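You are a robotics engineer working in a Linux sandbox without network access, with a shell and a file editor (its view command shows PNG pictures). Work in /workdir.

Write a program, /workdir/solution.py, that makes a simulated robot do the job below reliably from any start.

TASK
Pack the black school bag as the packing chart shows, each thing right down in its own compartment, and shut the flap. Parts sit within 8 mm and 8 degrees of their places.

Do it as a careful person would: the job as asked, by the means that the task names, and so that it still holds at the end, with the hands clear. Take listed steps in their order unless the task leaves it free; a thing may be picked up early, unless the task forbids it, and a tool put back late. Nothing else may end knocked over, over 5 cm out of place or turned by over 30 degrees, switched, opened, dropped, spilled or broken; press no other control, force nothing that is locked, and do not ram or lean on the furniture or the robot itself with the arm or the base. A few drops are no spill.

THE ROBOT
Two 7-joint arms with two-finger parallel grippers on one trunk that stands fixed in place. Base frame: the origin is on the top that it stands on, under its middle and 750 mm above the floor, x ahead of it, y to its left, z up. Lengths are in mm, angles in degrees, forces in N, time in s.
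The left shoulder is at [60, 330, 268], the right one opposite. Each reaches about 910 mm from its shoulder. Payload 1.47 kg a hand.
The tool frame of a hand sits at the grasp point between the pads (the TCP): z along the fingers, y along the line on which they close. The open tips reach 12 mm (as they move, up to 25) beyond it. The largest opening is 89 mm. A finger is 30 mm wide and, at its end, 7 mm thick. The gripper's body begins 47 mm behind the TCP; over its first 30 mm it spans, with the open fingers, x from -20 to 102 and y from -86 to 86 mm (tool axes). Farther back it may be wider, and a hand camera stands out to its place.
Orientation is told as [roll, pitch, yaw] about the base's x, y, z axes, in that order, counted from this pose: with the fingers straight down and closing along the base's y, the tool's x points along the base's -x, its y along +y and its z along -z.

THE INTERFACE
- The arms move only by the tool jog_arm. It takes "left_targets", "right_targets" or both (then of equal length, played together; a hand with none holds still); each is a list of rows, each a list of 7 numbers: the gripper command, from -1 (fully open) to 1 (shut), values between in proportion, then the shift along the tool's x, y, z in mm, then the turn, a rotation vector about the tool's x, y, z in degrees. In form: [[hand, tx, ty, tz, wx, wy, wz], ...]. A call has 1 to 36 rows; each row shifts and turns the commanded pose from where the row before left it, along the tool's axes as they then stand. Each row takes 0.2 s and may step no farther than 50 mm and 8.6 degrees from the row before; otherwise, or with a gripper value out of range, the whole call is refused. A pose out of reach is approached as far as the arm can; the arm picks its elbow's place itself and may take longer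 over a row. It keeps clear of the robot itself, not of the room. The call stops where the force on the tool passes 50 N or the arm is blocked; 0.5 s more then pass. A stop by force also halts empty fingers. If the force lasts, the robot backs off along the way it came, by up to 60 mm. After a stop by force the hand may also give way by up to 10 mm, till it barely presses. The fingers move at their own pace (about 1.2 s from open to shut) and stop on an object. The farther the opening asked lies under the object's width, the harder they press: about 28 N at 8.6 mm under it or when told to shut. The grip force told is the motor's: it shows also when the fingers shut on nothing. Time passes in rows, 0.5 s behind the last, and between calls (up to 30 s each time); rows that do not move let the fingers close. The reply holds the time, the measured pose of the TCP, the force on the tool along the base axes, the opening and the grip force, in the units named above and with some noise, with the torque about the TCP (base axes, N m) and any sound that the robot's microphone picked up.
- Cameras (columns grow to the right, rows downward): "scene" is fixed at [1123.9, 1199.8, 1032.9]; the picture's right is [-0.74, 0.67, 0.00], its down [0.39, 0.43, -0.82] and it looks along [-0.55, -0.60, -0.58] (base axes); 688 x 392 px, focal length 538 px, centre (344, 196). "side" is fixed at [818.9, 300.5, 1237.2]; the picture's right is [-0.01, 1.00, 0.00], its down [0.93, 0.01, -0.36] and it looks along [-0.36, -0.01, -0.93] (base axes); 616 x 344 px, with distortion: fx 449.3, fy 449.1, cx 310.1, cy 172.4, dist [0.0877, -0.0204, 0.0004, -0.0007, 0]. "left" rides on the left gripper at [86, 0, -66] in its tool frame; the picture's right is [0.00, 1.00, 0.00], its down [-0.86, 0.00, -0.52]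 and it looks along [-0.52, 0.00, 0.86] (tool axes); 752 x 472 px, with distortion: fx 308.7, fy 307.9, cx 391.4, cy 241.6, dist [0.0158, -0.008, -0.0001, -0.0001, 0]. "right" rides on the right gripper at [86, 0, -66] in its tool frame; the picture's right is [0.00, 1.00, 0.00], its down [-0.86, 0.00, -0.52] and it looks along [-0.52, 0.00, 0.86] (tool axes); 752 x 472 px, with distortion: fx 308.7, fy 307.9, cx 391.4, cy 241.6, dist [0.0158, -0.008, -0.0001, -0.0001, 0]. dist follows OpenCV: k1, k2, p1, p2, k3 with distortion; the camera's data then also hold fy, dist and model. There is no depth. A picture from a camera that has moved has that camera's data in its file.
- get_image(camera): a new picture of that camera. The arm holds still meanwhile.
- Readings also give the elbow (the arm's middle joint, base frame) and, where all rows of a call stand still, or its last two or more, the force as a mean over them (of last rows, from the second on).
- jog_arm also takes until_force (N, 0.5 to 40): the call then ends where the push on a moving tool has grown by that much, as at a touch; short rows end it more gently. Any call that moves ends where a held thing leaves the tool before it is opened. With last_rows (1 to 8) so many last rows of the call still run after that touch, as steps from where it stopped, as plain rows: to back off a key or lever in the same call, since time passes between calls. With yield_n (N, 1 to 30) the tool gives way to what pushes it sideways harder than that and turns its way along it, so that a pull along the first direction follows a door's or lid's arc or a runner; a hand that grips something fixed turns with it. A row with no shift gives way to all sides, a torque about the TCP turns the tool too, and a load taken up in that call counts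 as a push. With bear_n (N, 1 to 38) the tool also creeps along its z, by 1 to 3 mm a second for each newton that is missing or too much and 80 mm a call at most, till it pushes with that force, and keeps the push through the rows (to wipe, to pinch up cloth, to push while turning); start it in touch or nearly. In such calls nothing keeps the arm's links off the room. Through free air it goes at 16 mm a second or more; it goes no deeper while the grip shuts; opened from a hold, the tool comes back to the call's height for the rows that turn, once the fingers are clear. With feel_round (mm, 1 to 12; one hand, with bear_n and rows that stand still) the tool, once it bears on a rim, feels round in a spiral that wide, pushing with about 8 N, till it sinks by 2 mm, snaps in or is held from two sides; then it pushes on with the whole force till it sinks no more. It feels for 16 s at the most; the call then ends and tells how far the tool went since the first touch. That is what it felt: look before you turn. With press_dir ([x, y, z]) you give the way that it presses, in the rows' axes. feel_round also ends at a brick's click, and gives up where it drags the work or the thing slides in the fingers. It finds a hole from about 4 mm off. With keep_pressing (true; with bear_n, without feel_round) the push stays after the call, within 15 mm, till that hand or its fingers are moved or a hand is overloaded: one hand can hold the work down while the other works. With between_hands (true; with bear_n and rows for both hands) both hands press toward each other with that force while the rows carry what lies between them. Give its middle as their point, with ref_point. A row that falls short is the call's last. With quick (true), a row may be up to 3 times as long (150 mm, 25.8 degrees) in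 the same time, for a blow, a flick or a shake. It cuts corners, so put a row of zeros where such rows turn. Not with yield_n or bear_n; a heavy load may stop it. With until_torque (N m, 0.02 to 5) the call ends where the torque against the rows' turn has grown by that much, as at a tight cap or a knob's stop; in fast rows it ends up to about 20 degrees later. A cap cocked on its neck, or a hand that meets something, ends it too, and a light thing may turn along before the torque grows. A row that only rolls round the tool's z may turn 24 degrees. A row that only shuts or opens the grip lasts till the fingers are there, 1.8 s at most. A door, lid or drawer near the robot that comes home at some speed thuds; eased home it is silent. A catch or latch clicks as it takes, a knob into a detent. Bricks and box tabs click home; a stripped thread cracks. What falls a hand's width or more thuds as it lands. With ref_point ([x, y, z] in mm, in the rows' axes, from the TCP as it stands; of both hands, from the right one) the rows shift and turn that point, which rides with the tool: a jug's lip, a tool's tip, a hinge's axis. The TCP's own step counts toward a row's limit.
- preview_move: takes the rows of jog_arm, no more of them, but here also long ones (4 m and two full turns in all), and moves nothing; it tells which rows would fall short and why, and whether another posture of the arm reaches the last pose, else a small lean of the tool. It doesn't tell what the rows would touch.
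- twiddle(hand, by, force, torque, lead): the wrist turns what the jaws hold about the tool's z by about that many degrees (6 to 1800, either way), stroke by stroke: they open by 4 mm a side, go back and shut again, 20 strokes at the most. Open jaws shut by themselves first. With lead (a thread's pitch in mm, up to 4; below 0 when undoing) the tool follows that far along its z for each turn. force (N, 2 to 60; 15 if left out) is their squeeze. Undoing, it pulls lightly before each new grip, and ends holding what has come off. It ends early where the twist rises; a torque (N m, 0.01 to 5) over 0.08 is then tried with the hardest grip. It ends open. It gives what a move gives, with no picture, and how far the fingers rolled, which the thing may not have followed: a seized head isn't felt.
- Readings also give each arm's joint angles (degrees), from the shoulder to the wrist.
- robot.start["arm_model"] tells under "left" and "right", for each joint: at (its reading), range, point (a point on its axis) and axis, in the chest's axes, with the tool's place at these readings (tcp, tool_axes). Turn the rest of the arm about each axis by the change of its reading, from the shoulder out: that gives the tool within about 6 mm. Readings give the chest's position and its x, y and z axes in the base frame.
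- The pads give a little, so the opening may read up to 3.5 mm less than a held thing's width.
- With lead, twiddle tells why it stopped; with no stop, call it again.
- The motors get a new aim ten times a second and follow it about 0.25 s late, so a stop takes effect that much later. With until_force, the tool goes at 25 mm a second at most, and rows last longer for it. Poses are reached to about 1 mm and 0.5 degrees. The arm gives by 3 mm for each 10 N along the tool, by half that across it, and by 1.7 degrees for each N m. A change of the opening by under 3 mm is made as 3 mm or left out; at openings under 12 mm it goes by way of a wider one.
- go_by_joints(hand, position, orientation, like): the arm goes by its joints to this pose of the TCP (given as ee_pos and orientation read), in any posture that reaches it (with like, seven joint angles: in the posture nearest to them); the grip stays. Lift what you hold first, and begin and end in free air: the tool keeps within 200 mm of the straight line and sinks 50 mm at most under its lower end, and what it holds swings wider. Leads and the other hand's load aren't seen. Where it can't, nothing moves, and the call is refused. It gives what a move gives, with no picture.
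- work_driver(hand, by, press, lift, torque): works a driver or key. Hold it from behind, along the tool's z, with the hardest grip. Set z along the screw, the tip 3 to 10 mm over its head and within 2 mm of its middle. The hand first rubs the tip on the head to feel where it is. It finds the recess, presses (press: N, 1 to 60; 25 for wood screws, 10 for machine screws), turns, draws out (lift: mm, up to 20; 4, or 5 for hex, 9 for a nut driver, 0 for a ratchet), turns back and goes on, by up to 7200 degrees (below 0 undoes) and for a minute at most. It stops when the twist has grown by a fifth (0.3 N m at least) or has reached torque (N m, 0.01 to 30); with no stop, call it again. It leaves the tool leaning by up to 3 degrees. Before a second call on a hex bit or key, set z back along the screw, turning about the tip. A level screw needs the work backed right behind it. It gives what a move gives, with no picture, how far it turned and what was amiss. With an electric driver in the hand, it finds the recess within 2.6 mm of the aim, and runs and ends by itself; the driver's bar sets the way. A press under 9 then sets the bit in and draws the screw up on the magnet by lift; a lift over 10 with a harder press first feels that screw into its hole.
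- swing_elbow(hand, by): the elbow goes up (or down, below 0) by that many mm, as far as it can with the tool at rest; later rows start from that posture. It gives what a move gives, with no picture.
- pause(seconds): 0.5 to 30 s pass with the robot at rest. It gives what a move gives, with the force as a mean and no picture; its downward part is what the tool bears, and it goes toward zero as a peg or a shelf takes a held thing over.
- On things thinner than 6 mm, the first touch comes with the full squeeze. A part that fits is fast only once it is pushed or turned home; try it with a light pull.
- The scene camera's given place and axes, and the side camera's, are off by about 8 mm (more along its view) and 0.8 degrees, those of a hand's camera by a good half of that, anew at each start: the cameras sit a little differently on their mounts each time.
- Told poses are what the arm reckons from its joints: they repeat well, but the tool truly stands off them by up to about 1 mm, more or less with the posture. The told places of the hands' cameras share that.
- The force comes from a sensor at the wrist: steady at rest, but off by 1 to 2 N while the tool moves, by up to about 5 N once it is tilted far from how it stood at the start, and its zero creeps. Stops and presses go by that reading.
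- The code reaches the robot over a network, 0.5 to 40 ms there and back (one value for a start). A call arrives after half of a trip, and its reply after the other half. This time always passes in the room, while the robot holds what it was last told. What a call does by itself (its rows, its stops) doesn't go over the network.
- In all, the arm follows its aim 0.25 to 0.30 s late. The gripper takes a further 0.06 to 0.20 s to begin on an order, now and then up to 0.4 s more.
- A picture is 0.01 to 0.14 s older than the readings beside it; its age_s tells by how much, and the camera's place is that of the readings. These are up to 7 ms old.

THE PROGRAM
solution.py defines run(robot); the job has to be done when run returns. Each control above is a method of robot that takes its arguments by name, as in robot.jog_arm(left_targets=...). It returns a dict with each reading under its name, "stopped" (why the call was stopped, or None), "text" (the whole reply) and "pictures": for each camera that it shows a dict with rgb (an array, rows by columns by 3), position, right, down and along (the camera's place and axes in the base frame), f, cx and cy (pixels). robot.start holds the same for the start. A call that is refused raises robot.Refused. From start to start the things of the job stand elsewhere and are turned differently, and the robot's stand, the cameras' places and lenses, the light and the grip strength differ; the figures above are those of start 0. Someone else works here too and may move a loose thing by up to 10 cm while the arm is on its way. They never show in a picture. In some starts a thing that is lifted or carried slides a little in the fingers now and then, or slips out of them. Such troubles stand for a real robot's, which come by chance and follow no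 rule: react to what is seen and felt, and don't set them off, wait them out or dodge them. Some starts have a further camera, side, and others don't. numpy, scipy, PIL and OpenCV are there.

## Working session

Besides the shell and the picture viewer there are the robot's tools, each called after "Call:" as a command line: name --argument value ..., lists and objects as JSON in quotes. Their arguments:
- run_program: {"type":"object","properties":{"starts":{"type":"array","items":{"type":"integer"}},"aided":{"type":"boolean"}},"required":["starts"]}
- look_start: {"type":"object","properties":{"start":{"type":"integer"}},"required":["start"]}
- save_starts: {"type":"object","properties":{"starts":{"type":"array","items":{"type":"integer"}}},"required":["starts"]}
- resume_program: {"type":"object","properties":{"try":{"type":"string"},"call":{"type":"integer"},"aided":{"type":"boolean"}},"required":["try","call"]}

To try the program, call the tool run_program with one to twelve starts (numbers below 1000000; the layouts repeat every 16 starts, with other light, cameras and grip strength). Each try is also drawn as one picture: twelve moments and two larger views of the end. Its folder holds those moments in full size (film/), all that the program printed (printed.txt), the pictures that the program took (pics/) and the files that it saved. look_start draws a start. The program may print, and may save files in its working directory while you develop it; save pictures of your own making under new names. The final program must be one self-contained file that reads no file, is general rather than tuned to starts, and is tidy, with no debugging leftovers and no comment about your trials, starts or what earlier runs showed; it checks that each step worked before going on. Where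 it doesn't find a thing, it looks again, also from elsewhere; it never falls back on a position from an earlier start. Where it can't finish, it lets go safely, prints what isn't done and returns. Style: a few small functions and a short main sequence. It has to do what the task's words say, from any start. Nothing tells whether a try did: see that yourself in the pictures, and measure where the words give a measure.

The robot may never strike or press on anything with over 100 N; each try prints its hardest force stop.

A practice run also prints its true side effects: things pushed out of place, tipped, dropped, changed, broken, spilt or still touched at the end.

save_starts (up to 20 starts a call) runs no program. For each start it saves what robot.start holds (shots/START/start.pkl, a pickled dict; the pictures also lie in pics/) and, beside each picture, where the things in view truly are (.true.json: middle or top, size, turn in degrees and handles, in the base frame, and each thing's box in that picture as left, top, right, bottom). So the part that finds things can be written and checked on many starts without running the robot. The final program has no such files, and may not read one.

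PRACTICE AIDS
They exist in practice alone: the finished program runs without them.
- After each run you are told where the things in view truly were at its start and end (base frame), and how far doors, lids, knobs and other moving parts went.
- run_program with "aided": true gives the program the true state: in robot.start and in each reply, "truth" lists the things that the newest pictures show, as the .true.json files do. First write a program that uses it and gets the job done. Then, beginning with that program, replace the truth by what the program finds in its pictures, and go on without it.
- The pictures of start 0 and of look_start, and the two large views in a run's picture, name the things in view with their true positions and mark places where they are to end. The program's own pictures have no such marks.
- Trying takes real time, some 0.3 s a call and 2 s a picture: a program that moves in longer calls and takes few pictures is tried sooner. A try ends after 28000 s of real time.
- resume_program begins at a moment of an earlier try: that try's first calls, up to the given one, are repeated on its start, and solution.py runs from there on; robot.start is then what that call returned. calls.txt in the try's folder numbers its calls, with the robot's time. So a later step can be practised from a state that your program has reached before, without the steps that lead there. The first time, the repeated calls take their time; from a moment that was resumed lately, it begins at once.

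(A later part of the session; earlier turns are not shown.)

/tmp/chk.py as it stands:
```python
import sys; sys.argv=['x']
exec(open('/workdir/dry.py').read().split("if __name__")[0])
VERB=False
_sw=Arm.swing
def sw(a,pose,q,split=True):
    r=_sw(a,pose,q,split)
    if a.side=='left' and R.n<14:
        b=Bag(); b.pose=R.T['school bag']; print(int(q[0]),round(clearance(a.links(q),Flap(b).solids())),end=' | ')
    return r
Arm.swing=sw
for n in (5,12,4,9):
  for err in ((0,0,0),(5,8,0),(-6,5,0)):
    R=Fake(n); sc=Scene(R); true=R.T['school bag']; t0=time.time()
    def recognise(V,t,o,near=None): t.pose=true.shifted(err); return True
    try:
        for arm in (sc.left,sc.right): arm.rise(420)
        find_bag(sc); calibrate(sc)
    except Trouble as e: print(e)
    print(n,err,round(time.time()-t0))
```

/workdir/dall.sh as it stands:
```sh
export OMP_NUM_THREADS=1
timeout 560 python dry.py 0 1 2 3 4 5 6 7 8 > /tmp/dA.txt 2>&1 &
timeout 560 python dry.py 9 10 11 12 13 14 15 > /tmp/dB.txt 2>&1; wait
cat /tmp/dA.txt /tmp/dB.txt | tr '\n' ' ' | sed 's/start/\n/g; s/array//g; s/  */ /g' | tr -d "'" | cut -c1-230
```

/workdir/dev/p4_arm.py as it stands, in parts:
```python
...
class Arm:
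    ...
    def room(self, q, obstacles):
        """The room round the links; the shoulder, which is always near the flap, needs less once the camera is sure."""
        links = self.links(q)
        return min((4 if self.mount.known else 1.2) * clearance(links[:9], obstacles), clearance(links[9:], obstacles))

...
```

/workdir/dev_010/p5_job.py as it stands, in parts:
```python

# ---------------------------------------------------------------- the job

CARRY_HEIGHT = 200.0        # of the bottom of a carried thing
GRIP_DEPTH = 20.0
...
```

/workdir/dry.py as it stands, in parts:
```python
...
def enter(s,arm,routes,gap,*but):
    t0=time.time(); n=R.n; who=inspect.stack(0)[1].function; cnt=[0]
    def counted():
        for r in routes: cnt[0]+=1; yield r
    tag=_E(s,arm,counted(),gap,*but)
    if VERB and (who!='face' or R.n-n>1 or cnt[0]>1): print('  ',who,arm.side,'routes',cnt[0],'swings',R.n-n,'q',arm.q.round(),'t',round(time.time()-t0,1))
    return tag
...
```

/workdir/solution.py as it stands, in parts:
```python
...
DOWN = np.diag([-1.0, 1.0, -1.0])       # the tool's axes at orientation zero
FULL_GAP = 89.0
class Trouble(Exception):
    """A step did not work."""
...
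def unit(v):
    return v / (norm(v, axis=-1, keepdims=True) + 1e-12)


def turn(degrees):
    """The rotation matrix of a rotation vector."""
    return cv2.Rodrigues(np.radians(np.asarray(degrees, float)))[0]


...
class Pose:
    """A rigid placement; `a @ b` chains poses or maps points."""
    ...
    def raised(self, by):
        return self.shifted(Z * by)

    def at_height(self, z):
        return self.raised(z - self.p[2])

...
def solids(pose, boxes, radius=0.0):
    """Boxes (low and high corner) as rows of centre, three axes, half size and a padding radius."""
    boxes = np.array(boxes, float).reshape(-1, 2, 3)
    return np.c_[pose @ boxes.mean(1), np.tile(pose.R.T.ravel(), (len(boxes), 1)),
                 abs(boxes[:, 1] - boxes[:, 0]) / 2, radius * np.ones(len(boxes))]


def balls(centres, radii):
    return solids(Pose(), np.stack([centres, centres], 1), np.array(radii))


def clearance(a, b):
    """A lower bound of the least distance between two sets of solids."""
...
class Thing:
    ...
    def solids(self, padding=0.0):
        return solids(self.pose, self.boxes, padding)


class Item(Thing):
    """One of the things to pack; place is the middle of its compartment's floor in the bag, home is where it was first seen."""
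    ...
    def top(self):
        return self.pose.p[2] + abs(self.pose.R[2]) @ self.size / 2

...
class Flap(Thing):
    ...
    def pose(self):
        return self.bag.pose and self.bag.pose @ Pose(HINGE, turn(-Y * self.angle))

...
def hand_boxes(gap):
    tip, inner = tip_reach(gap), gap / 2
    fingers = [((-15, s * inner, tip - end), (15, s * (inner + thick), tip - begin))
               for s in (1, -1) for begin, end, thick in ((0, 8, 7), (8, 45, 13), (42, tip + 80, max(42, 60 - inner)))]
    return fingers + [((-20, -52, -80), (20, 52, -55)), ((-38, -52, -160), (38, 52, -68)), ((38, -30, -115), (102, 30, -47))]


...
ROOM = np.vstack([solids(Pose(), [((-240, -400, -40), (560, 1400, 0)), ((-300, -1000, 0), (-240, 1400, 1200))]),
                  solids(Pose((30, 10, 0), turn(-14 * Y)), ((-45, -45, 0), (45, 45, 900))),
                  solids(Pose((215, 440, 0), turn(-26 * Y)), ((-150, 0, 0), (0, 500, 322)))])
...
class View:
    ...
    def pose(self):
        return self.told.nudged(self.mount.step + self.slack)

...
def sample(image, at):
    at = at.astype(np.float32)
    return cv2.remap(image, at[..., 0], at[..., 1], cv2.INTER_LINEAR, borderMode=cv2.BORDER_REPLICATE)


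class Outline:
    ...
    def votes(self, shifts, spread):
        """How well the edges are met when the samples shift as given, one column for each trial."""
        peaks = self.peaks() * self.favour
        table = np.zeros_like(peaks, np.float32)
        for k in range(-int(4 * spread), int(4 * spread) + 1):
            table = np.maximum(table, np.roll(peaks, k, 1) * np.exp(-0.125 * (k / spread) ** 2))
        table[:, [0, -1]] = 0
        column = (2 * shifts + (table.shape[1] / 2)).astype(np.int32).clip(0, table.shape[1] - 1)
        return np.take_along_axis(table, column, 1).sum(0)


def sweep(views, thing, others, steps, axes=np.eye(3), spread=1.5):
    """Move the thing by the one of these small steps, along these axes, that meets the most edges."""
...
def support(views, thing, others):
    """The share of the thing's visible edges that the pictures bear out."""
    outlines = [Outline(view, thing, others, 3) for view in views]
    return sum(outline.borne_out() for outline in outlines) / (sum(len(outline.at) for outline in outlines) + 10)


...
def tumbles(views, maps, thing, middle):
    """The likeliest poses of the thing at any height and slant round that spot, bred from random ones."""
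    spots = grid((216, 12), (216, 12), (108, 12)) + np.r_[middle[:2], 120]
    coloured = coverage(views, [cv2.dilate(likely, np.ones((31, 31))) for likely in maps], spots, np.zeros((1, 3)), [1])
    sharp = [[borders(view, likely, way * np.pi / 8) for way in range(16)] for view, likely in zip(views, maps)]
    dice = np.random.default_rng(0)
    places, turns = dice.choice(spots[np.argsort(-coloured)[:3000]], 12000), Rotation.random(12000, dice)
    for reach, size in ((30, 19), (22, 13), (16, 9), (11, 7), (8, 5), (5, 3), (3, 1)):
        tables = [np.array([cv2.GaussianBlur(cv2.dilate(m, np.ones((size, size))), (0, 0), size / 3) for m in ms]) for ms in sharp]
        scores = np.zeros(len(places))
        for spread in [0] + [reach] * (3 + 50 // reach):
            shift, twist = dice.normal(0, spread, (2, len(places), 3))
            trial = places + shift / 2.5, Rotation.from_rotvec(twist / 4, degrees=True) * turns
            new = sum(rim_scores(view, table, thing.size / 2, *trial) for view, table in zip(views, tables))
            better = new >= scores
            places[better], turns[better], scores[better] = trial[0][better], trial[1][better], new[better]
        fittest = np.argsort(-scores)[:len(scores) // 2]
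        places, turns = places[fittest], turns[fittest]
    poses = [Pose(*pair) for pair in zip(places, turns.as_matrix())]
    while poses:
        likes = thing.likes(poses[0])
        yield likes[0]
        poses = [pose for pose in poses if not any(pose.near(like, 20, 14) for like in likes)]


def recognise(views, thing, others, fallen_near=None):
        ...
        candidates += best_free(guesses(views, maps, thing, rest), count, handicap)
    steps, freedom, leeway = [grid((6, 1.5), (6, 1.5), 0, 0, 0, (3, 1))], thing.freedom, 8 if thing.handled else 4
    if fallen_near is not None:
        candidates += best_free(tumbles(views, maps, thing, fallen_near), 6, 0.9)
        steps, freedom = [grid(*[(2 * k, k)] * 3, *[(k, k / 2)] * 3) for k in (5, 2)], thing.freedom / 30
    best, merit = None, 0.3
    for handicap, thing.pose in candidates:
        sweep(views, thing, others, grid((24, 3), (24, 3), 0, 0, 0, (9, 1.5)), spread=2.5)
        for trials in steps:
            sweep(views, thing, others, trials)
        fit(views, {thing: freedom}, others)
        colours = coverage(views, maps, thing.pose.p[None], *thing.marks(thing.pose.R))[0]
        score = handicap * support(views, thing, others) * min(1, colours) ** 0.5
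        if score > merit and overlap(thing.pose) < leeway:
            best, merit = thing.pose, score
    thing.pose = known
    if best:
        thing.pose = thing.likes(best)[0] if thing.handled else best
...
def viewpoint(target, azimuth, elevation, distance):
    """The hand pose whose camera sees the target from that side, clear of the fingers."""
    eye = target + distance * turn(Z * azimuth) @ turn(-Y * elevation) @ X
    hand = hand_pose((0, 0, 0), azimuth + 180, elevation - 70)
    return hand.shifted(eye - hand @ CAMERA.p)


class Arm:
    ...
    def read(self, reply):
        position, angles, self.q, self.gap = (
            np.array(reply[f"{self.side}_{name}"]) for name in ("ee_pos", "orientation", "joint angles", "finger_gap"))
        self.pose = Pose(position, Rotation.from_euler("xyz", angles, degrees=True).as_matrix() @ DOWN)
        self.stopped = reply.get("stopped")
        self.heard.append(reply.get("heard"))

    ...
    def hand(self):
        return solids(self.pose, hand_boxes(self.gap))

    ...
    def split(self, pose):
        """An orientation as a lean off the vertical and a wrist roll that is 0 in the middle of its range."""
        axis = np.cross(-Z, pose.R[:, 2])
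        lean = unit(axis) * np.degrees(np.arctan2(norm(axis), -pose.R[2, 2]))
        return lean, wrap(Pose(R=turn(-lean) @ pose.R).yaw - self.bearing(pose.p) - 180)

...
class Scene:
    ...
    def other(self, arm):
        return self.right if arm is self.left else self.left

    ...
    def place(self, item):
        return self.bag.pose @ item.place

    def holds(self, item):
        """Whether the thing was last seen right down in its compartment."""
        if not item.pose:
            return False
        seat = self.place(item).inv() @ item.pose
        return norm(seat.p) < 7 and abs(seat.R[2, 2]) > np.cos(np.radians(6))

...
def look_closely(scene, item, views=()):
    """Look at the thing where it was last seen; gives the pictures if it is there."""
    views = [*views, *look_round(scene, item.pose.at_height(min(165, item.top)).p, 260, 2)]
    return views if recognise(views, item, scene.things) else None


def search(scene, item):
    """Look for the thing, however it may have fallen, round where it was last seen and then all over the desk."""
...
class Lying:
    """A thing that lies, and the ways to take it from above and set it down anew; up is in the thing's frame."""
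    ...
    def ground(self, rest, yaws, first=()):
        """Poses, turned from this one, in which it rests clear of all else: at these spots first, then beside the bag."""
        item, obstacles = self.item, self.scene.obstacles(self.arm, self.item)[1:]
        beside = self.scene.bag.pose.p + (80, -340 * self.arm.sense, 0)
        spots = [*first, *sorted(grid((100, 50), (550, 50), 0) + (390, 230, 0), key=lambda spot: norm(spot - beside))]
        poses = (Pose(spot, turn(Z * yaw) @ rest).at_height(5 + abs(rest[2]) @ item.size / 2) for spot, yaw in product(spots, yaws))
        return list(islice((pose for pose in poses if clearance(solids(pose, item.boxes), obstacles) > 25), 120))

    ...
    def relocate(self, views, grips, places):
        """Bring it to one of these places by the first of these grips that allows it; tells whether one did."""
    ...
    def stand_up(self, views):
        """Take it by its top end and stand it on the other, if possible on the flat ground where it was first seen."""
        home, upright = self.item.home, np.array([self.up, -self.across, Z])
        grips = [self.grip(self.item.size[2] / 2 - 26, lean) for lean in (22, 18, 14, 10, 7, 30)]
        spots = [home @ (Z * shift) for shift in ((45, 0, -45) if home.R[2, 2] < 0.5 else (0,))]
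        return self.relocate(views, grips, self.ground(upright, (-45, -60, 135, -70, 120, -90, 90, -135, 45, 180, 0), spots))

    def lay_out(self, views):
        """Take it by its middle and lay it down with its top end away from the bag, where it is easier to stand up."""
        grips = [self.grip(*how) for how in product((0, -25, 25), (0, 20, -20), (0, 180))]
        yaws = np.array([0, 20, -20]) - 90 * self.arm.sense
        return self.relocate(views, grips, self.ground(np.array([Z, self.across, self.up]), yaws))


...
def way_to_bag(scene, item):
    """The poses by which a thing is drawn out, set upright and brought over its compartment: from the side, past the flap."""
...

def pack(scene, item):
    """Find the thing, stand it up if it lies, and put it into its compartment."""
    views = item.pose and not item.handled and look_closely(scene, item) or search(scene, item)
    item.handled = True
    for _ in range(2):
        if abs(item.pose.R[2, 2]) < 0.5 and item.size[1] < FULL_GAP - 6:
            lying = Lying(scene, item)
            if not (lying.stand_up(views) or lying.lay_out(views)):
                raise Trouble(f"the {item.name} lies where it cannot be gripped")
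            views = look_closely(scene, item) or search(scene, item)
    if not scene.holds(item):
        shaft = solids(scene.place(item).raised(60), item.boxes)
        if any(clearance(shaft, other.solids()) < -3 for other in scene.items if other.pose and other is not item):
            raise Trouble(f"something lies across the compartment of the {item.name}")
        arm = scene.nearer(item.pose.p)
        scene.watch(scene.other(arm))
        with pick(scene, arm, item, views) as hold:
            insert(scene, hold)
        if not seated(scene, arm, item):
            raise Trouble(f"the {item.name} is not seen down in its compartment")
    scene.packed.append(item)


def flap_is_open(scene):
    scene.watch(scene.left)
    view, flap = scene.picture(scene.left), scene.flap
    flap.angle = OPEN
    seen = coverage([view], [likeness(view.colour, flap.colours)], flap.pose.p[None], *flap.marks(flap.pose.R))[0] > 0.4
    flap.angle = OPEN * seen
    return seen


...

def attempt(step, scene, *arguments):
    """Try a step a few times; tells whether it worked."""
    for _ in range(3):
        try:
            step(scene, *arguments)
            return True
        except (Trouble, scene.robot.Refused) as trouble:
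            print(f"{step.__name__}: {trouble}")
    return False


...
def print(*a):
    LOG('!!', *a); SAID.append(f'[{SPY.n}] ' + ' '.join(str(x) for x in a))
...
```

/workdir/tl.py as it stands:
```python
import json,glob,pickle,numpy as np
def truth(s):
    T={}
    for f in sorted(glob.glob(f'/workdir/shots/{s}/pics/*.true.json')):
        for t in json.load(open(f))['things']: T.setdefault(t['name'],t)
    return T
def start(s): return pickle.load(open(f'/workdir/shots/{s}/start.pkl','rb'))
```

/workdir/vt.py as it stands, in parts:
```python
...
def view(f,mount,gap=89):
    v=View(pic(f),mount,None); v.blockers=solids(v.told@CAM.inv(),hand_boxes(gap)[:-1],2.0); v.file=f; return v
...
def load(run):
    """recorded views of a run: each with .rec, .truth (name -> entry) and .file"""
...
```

```bash
cd /workdir && sed -i 's/known else 1.2)/known else 1.8)/' dev/p4_arm.py; OMP_NUM_THREADS=1 python /tmp/chk.py; sh dall.sh | sed 's/te [0-9]* re.*do [0-9]*//' | cut -c1-36 | tr '\n' '|'
```

```text
78 6 | 106 18 | 115 22 | 100 15 | 87 9 | 5 (0, 0, 0) 12
78 6 | 90 11 | 113 21 | 95 13 | 86 9 | 5 (5, 8, 0) 12
78 6 | 107 18 | 114 22 | 109 19 | 86 9 | 5 (-6, 5, 0) 6
78 17 | 85 20 | 80 18 | 80 18 | 77 17 | 83 19 | 86 20 | 12 (0, 0, 0) 8
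78 17 | 64 12 | 65 12 | 70 14 | 70 14 | 12 (5, 8, 0) 4
78 17 | 89 22 | 112 32 | 94 24 | 85 20 | 12 (-6, 5, 0) 12
78 19 | 70 16 | 69 16 | 79 19 | 71 17 | 4 (0, 0, 0) 7
78 19 | 56 13 | 68 16 | 61 14 | 71 16 | 4 (5, 8, 0) 4
78 19 | 106 30 | 72 17 | 88 23 | 88 23 | 4 (-6, 5, 0) 10
78 35 | 0 25 | 14 24 | 19 24 | 11 22 | 9 (0, 0, 0) 5
78 35 | -1 26 | 13 24 | 18 24 | 11 16 | 9 (5, 8, 0) 4
78 35 | -1 26 | 14 24 | 19 24 | 11 24 | 9 (-6, 5, 0) 4
| 0  Done. calls 196 cpu 8 worst 7 [f| 1  Done. calls 197 cpu 9 worst 4 [_| 2  Done. calls 221 cpu 8 worst 10 [| 3  Done. calls 196 cpu 6 worst 7 [e| 4  Done. calls 195 cpu 22 worst 9 [| 5  Done. calls 220 cpu 24 worst 7 [| 6  Done. calls 196 cpu 12 worst 6 [| 7  Done. calls 196 cpu 8 worst 7 [c| 8  Done. calls 196 cpu 8 worst 5 [c| 9  Done. calls 195 cpu 14 worst 8 [| 10  Done. calls 194 cpu 7 worst 5 [| 11  Done. calls 195 cpu 9 worst 7 [| 12  Done. calls 222 cpu 14 worst 7 | 13  Done. calls 196 cpu 9 worst 9 [| 14  Done. calls 194 cpu 7 worst 5 [| 15  Done. calls 196 cpu 8 worst 8 [|
```

```bash
cd /workdir && cp -r dev dev_026 && cat > final.sh <<'EOF'
cd /workdir; python - <<'PY'
parts=[open(f'dev/{f}.py').read().strip('\n') for f in ('p1_geo','p2_models','p3_vision','p4_arm','p5_job')]
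open('solution.py','w').write('\n\n\n'.join(parts)+'\n')
PY
EOF
sh final.sh; python - <<'EOF'
import ast,re,collections
s=open('/workdir/solution.py').read(); t=ast.parse(s)
words=collections.Counter(re.findall(r'[A-Za-z_]\w*',s))
defs=[n.name for n in ast.walk(t) if isinstance(n,(ast.FunctionDef,ast.ClassDef))]
print('unused',[d for d in defs if words[d]<2],[w for w in words if w.isupper() and len(w)>2 and words[w]<2])
attrs=collections.Counter((n.attr,type(n.ctx).__name__) for n in ast.walk(t) if isinstance(n,ast.Attribute))
print('stored only',[a for a,c in attrs if c=='Store' and (a,'Load') not in attrs])
L=s.split('\n'); print(len(L),'lines; >120:',sum(len(l)>120 for l in L),'>130:',sum(len(l)>130 for l in L))
print(re.findall(r'(?i)truth|debug|trial\w*|open\(|start \d+|pickle',s))
for i,l in enumerate(L):
    if len(l)>130: print(i+1,l)
EOF
```

```text
unused ['__matmul__', '__enter__', '__exit__'] ['TCP', 'CV_32F', 'INTER_LINEAR', 'BORDER_REPLICATE']
stored only []
1353 lines; >120: 38 >130: 9
['trial', 'trial', 'trial', 'trial', 'trial', 'trials', 'trials', 'open(', 'open(', 'open(']
234     flask.boxes = np.array([((-27.5, -16, -78), (27.5, 16, 46)), ((-16, -27.5, -78), (16, 27.5, 46)), ((-19, -19, 46), (19, 19, 78))])
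445         best = (peaks * self.favour * self.contrast ** 0.5 * np.exp(-0.5 * (self.offsets / spread) ** 2)).argmax(1).clip(1, len(self.offsets) - 2)
503         state = np.concatenate([twice(begun[thing].R) @ begun[thing].step_to(thing.pose) for thing in things] + [view.slack for view in views]
600         tables = [np.array([cv2.GaussianBlur(cv2.dilate(m, np.ones((size, size))), (0, 0), size / 3) for m in ms]) for ms in sharp]
620     taken = np.vstack([ROOM] + [other.solids() for other in others if other.pose and other is not thing] * isinstance(thing, Item))
703         centres = [shoulder + 25 * np.cross(axes[1], Z) - 7 * bulge - 18 * Z] + [shoulder + b * bulge + u * up for b, u, _ in upper]
810             reply = self.robot.go_by_joints(hand=self.side, position=pose.p.tolist(), orientation=angles.tolist(), like=q.tolist())
926     for arm, *where in ((scene.left, -80, 88, 440), (scene.left, 0, 88, 440), (scene.right, -90, 58, 470), (scene.left, 80, 88, 440)):
1136         poses = (Pose(spot, turn(Z * yaw) @ rest).at_height(5 + abs(rest[2]) @ item.size / 2) for spot, yaw in product(spots, yaws))
```

```bash
cd /workdir && awk 'length>120 && length<=130 {print FILENAME":"FNR": "$0}' dev/p[1-5]_*.py | cut -c5-
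```

```text
p1_geo.py:129:     ways = unit(np.concatenate([A, B, np.cross(A[:, :, None], B[:, None]).reshape(-1, 9, 3), outside[i, j, None] @ B], 1) + 1e-8)
p2_models.py:56:     """One of the things to pack; place is the middle of its compartment's floor in the bag, home is where it was first seen."""
p2_models.py:76:         return sorted(poses, key=lambda like: norm(like @ self.inside - (self.pose or Pose(pose.p)) @ self.inside, axis=1).sum())
p2_models.py:86:     flask = Item("teal flask", (55, 55, 156), (-25, 119.7, 6), [(-0.88, 0.07, -0.45), (-0.62, 0.03, -0.5), (-0.38, 0, -0.5)])
p2_models.py:89:     flask.inside = np.array([turn(Z * angle) @ (24.5, 0, z) for angle in range(0, 360, 30) for z in (-60, -35, -10, 15, 42)])
p2_models.py:98:     case = Item("flowered pencil case", (32, 54, 158), (30, 119.7, 6), flowers + [(0.23, -0.18, 0.15), (0.12, -0.53, 0.15)], 7)
p2_models.py:125:     """The bag without its flap: x to its front, the origin under its middle. It stands, or lies back on its open flap."""
p2_models.py:154:         section = [(70, 20), (70, 100), (60, 130), (0, 165), (-50, 170), (-90, 195), (-130, 218), (-175, 245), (-155, 300)]
p2_models.py:156:         beside = [(x, y, z) for x, z in section[2:] for y in (-168, 168)] + [(125, y, 20) for y in (-140, -70, 0, 70, 140)]
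p2_models.py:188:     return fingers + [((-20, -52, -80), (20, 52, -55)), ((-38, -52, -160), (38, 52, -68)), ((38, -30, -115), (102, 30, -47))]
p3_vision.py:26:         tone = cv2.GaussianBlur(100 * (self.rgb / np.percentile(self.rgb, 80)) ** np.float32(0.7), (0, 0), 0.6).astype(np.float32)
p3_vision.py:27:         colour = np.log(cv2.GaussianBlur(self.rgb, (0, 0), 0.7) + 6) @ np.float32([[1, 0, 1 / 3], [-1, -1, 1 / 3], [0, 1, 1 / 3]])
p3_vision.py:46:     return np.exp(-0.5 * np.min([(((colour - c) / s) ** 2).sum(-1) for c, s in zip(palette, spreads)], 0)).astype(np.float32)
p3_vision.py:68:         seen &= (facing * other_facing < 0) | crease & (rounding == 0) & ((np.minimum(facing, other_facing) > 0.06) | (shade > 0))
p3_vision.py:86:             within, beyond = (likeness(sample(view.colour, line + k * self.across[:, None]), thing.colours) for k in (-2, 2))
p3_vision.py:192:     """Fit the thing where it is thought to be, or one of these steps away if that is clearly better; gives the support."""
p3_vision.py:207:     return np.mean([np.where(seen, sample(likely, at), 0.2) @ weights for likely, (at, seen) in zip(maps, shown)], 0).clip(0)
p4_arm.py:53:         upper = ((85, 0, 57), (40, 0, 58), (85, 40, 55), (80, 78, 62), (45, 115, 68), (0, 55, 54), (0, 110, 64), (0, 160, 58),
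p4_arm.py:65:         return np.vstack([solids(pose, hand_boxes(FULL_GAP)), balls([pose.p], [norm(self.load.size) - 25 if self.load else 0])])
p4_arm.py:106:             poses += [Pose(v[:3], turn(v[3:6]) @ turn(Z * (v[6] + 180)) @ DOWN) for v in np.linspace(begin, end, count + 1)[1:]]
p5_job.py:43:         """The postures from which the arm can follow these routes (poses and a tag), each with the room that it leaves."""
p5_job.py:73:         self.enter(arm, [([viewpoint(target, azimuth + a, elevation + e, distance + d)], None) for d, e, a in changes], FULL_GAP)
p5_job.py:162:     for spot in sorted([last] + [np.array([350, y, 110]) for y in (-150, 200, 530, 790)], key=lambda spot: norm(spot - last)):
p5_job.py:306:         """Poses, turned from this one, in which it rests clear of all else: at these spots first, then beside the bag."""
p5_job.py:342:         return self.relocate(views, grips, self.ground(upright, (-45, -60, 135, -70, 120, -90, 90, -135, 45, 180, 0), spots))
p5_job.py:356:     """The poses by which a thing is drawn out, set upright and brought over its compartment: from the side, past the flap."""
p5_job.py:368:     return next((h for h in range(90) if clearance(solids(hand.raised(h), hand_boxes(item.width + 7)), obstacles) > 2.5), 90)
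p5_job.py:372:     """Take the thing by its top, as near the middle as there is room. Of a fallen box, either end may serve as the top."""
p5_job.py:378:                 way = item.pose @ Pose(Z * 110), item.pose, *way_to_bag(scene, item), scene.place(item).raised(height + 1)
```

```bash
cd /workdir && python - <<'EOF'
def edit(f,pairs):
    s=open(f'dev/{f}.py').read()
    for a,b in pairs:
        assert s.count(a)==1,(f,a)
        s=s.replace(a,b)
    open(f'dev/{f}.py','w').write(s)
edit('p1_geo',[
("    ways = unit(np.concatenate([A, B, np.cross(A[:, :, None], B[:, None]).reshape(-1, 9, 3), outside[i, j, None] @ B], 1) + 1e-8)",
 "    crossed = np.cross(A[:, :, None], B[:, None]).reshape(-1, 9, 3)\n    ways = unit(np.concatenate([A, B, crossed, outside[i, j, None] @ B], 1) + 1e-8)")])
edit('p2_models',[
("place is the middle of its compartment's floor in the bag, home is where it was first seen.","place is the middle of its compartment's floor, home is where it was first seen."),
("        return sorted(poses, key=lambda like: norm(like @ self.inside - (self.pose or Pose(pose.p)) @ self.inside, axis=1).sum())",
 "        last = (self.pose or Pose(pose.p)) @ self.inside\n        return sorted(poses, key=lambda like: norm(like @ self.inside - last, axis=1).sum())"),
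('''    flask = Item("teal flask", (55, 55, 156), (-25, 119.7, 6), [(-0.88, 0.07, -0.45), (-0.62, 0.03, -0.5), (-0.38, 0, -0.5)])''',
 '''    teal = [(-0.88, 0.07, -0.45), (-0.62, 0.03, -0.5), (-0.38, 0, -0.5)]\n    flask = Item("teal flask", (55, 55, 156), (-25, 119.7, 6), teal)'''),
("(24.5, 0, z) for angle in range(0, 360, 30) for z in (-60, -35, -10, 15, 42)])","(24.5, 0, z)\n                             for angle in range(0, 360, 30) for z in (-60, -35, -10, 15, 42)])"),
("((-16, -27.5, -78), (16, 27.5, 46)), ((-19","((-16, -27.5, -78), (16, 27.5, 46)),\n                            ((-19"),
('''    case = Item("flowered pencil case", (32, 54, 158), (30, 119.7, 6), flowers + [(0.23, -0.18, 0.15), (0.12, -0.53, 0.15)], 7)''',
 '''    desk_like = [(0.23, -0.18, 0.15), (0.12, -0.53, 0.15)]\n    case = Item("flowered pencil case", (32, 54, 158), (30, 119.7, 6), flowers + desk_like, 7)'''),
("It stands, or lies back on its open flap.","It stands, or lies on its open flap."),
("(-90, 195), (-130, 218), (-175","(-90, 195), (-130, 218),\n                   (-175"),
(" for y in (-168, 168)] + [(125"," for y in (-168, 168)]\n        beside += [(125"),
("    return fingers + [((-20, -52, -80), (20, 52, -55)), ((-38, -52, -160), (38, 52, -68)), ((38, -30, -115), (102, 30, -47))]",
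 "    body = [((-20, -52, -80), (20, 52, -55)), ((-38, -52, -160), (38, 52, -68))]\n    camera = [((38, -30, -115), (102, 30, -47))]\n    return fingers + body + camera"),
])
edit('p3_vision',[
("        tone = cv2.GaussianBlur(100 * (self.rgb / np.percentile(self.rgb, 80)) ** np.float32(0.7), (0, 0), 0.6).astype(np.float32)",
 "        tone = 100 * (self.rgb / np.percentile(self.rgb, 80)) ** np.float32(0.7)\n        tone = cv2.GaussianBlur(tone, (0, 0), 0.6).astype(np.float32)"),
("        colour = np.log(cv2.GaussianBlur(self.rgb, (0, 0), 0.7) + 6) @ np.float32([[1, 0, 1 / 3], [-1, -1, 1 / 3], [0, 1, 1 / 3]])",
 "        mixing = np.float32([[1, 0, 1 / 3], [-1, -1, 1 / 3], [0, 1, 1 / 3]])\n        colour = np.log(cv2.GaussianBlur(self.rgb, (0, 0), 0.7) + 6) @ mixing"),
("    return np.exp(-0.5 * np.min([(((colour - c) / s) ** 2).sum(-1) for c, s in zip(palette, spreads)], 0)).astype(np.float32)",
 "    distances = [(((colour - c) / s) ** 2).sum(-1) for c, s in zip(palette, spreads)]\n    return np.exp(-0.5 * np.min(distances, 0)).astype(np.float32)"),
("        seen &= (facing * other_facing < 0) | crease & (rounding == 0) & ((np.minimum(facing, other_facing) > 0.06) | (shade > 0))",
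 "        crisp = crease & (rounding == 0) & ((np.minimum(facing, other_facing) > 0.06) | (shade > 0))\n        seen &= (facing * other_facing < 0) | crisp"),
("thing.colours) for k in (-2, 2))","thing.colours)\n                              for k in (-2, 2))"),
("or one of these steps away if that is clearly better; gives the support.","or one of these steps away if clearly better; gives the support."),
("    return np.mean([np.where(seen, sample(likely, at), 0.2) @ weights for likely, (at, seen) in zip(maps, shown)], 0).clip(0)",
 "    shares = [np.where(seen, sample(likely, at), 0.2) @ weights for likely, (at, seen) in zip(maps, shown)]\n    return np.mean(shares, 0).clip(0)"),
("        best = (peaks * self.favour * self.contrast ** 0.5 * np.exp(-0.5 * (self.offsets / spread) ** 2)).argmax(1).clip(1, len(self.offsets) - 2)",
 "        odds = peaks * self.favour * self.contrast ** 0.5 * np.exp(-0.5 * (self.offsets / spread) ** 2)\n        best = odds.argmax(1).clip(1, len(self.offsets) - 2)"),
(" for thing in things] + [view.slack for view in views]\n                               + [mount"," for thing in things]\n                               + [view.slack for view in views] + [mount"),
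("size / 3) for m in ms]) for ms in sharp]","size / 3) for m in ways])\n                  for ways in sharp]"),
("    taken = np.vstack([ROOM] + [other.solids() for other in others if other.pose and other is not thing] * isinstance(thing, Item))",
 "    rivals = [other for other in others if other.pose and other is not thing and isinstance(thing, Item)]\n    taken = np.vstack([ROOM] + [rival.solids() for rival in rivals])"),
("            trial = places","            child = places"),("*trial) for view","*child) for view"),("= trial[0][better], trial[1][better]","= child[0][better], child[1][better]"),
("        for trials in steps:\n            sweep(views, thing, others, trials)","        for finer in steps:\n            sweep(views, thing, others, finer)"),
("one column for each trial","one column for each step"),
])
edit('p4_arm',[
("(0, 55, 54), (0, 110, 64), (0, 160, 58),\n                 (0, 215","\n                 (0, 55, 54), (0, 110, 64), (0, 160, 58), (0, 215"),
("(45, 115, 68), \n","(45, 115, 68),\n"),
(" - 18 * Z] + [shoulder + b"," - 18 * Z]\n        centres += [shoulder + b"),
("        return np.vstack([solids(pose, hand_boxes(FULL_GAP)), balls([pose.p], [norm(self.load.size) - 25 if self.load else 0])])",
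 "        radius = norm(self.load.size) - 25 if self.load else 0\n        return np.vstack([solids(pose, hand_boxes(FULL_GAP)), balls([pose.p], [radius])])"),
("@ DOWN) for v in np.linspace","@ DOWN)\n                      for v in np.linspace"),
("position=pose.p.tolist(), orientation=angles.tolist(), like","position=pose.p.tolist(), orientation=angles.tolist(),\n                                            like"),
])
edit('p5_job',[
("(poses and a tag), each with the room that it leaves.","(poses and a tag), with the room that each leaves."),
("        self.enter(arm, [([viewpoint(target, azimuth + a, elevation + e, distance + d)], None) for d, e, a in changes], FULL_GAP)",
 "        routes = [([viewpoint(target, azimuth + a, elevation + e, distance + d)], None) for d, e, a in changes]\n        self.enter(arm, routes, FULL_GAP)"),
("    for arm, *where in ((scene.left, -80, 88, 440), (scene.left, 0, 88, 440), (scene.right, -90, 58, 470), (scene.left, 80, 88, 440)):",
 "    left, right = scene.left, scene.right\n    for arm, *where in ((left, -80, 88, 440), (left, 0, 88, 440), (right, -90, 58, 470), (left, 80, 88, 440)):"),
("    for spot in sorted([last] + [np.array([350, y, 110]) for y in (-150, 200, 530, 790)], key=lambda spot: norm(spot - last)):",
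 "    spots = [last] + [np.array([350, y, 110]) for y in (-150, 200, 530, 790)]\n    for spot in sorted(spots, key=lambda spot: norm(spot - last)):"),
("        poses = (Pose(spot, turn(Z * yaw) @ rest).at_height(5 + abs(rest[2]) @ item.size / 2) for spot, yaw in product(spots, yaws))",
 "        height = 5 + abs(rest[2]) @ item.size / 2\n        poses = (Pose(spot, turn(Z * yaw) @ rest).at_height(height) for spot, yaw in product(spots, yaws))"),
("in which it rests clear of all else: at these spots first, then beside the bag.","where it rests clear of all else: at these spots first, then beside the bag."),
("        return self.relocate(views, grips, self.ground(upright, (-45, -60, 135, -70, 120, -90, 90, -135, 45, 180, 0), spots))",
 "        yaws = (-45, -60, 135, -70, 120, -90, 90, -135, 45, 180, 0)\n        return self.relocate(views, grips, self.ground(upright, yaws, spots))"),
("The poses by which a thing is drawn out, set upright and brought over its compartment: from the side, past the flap.","The poses that draw a thing out, set it upright and bring it over its compartment from the side, past the flap."[:]),
("    return next((h for h in range(90) if clearance(solids(hand.raised(h), hand_boxes(item.width + 7)), obstacles) > 2.5), 90)",
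 "    opened = hand_boxes(item.width + 7)\n    return next((h for h in range(90) if clearance(solids(hand.raised(h), opened), obstacles) > 2.5), 90)"),
("Of a fallen box, either end may serve as the top.","Either end of a fallen box may be the top."),
("                way = item.pose @ Pose(Z * 110), item.pose, *way_to_bag(scene, item), scene.place(item).raised(height + 1)",
 "                end = scene.place(item).raised(height + 1)\n                way = item.pose @ Pose(Z * 110), item.pose, *way_to_bag(scene, item), end"),
('''    """Find the thing, stand it up if it lies, and put it into its compartment."""
    views = item.pose and not item.handled and look_closely(scene, item) or search(scene, item)
    item.handled = True
    for _ in range(2):
        if abs(item.pose.R[2, 2]) < 0.5 and item.size[1] < FULL_GAP - 6:
            lying = Lying(scene, item)
            if not (lying.stand_up(views) or lying.lay_out(views)):
                raise Trouble(f"the {item.name} lies where it cannot be gripped")
            views = look_closely(scene, item) or search(scene, item)
    if not scene.holds(item):
''','''    """Put the thing into its compartment, unless it is there."""
    views = find_standing(scene, item)
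    if not scene.holds(item):
'''),
('''def pack(scene, item):
''','''def find_standing(scene, item):
    """Find the thing, and stand it up if it lies and is slim enough for that; gives the last pictures of it."""
    views = item.pose and not item.handled and look_closely(scene, item) or search(scene, item)
    item.handled = True
    for _ in range(2):
        if abs(item.pose.R[2, 2]) < 0.5 and item.size[1] < FULL_GAP - 6:
            lying = Lying(scene, item)
            if not (lying.stand_up(views) or lying.lay_out(views)):
                raise Trouble(f"the {item.name} lies where it cannot be gripped")
            views = look_closely(scene, item) or search(scene, item)
    return views


def pack(scene, item):
'''),
('''def flap_is_open(scene):
''','''# ---------------------------------------------------------------- the flap

def flap_is_open(scene):
    """Look whether the flap still stands where it does when it is open."""
'''),
('''def attempt(step''','''# ---------------------------------------------------------------- the job

def attempt(step'''),
])
EOF
sh final.sh; awk 'length>120 {print FNR": "length}' solution.py; wc -l solution.py; python -c "import ast;ast.parse(open('solution.py').read())"; OMP_NUM_THREADS=1 python dry.py 2 7 | cut -c1-100; tail -22 solution.py
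```

```text
1210: 121
1393 solution.py
start 2 te 32 re 2 fl 0 pe 0 gr 5 be 17 wh 17 do 37 Done.
   calls 221 cpu 7 worst 10 ['let_go', 'set_down', 'relocate'] []
start 7 te 41 re 0 fl 0 pe 0 gr 5 be 17 wh 17 do 37 Done.
   calls 196 cpu 7 worst 7 ['carry', 'set_down', 'relocate'] []
def attempt(step, scene, *arguments):
    """Try a step a few times; tells whether it worked."""
    for _ in range(3):
        try:
            step(scene, *arguments)
            return True
        except (Trouble, scene.robot.Refused) as trouble:
            print(f"{step.__name__}: {trouble}")
    return False


def run(robot):
    scene = Scene(robot)
    if not attempt(prepare, scene):
        return print("Not done: nothing is packed.")
    for item in scene.items * 2:
        if item not in scene.packed:
            attempt(pack, scene, item)
    unpacked = [item.name for item in scene.items if item not in scene.packed]
    if unpacked:
        return print("Not done: the flap is open, and not packed are:", ", ".join(unpacked))
    print("Done." if attempt(shut_flap, scene) else "Not done: the flap is not shut.")
```

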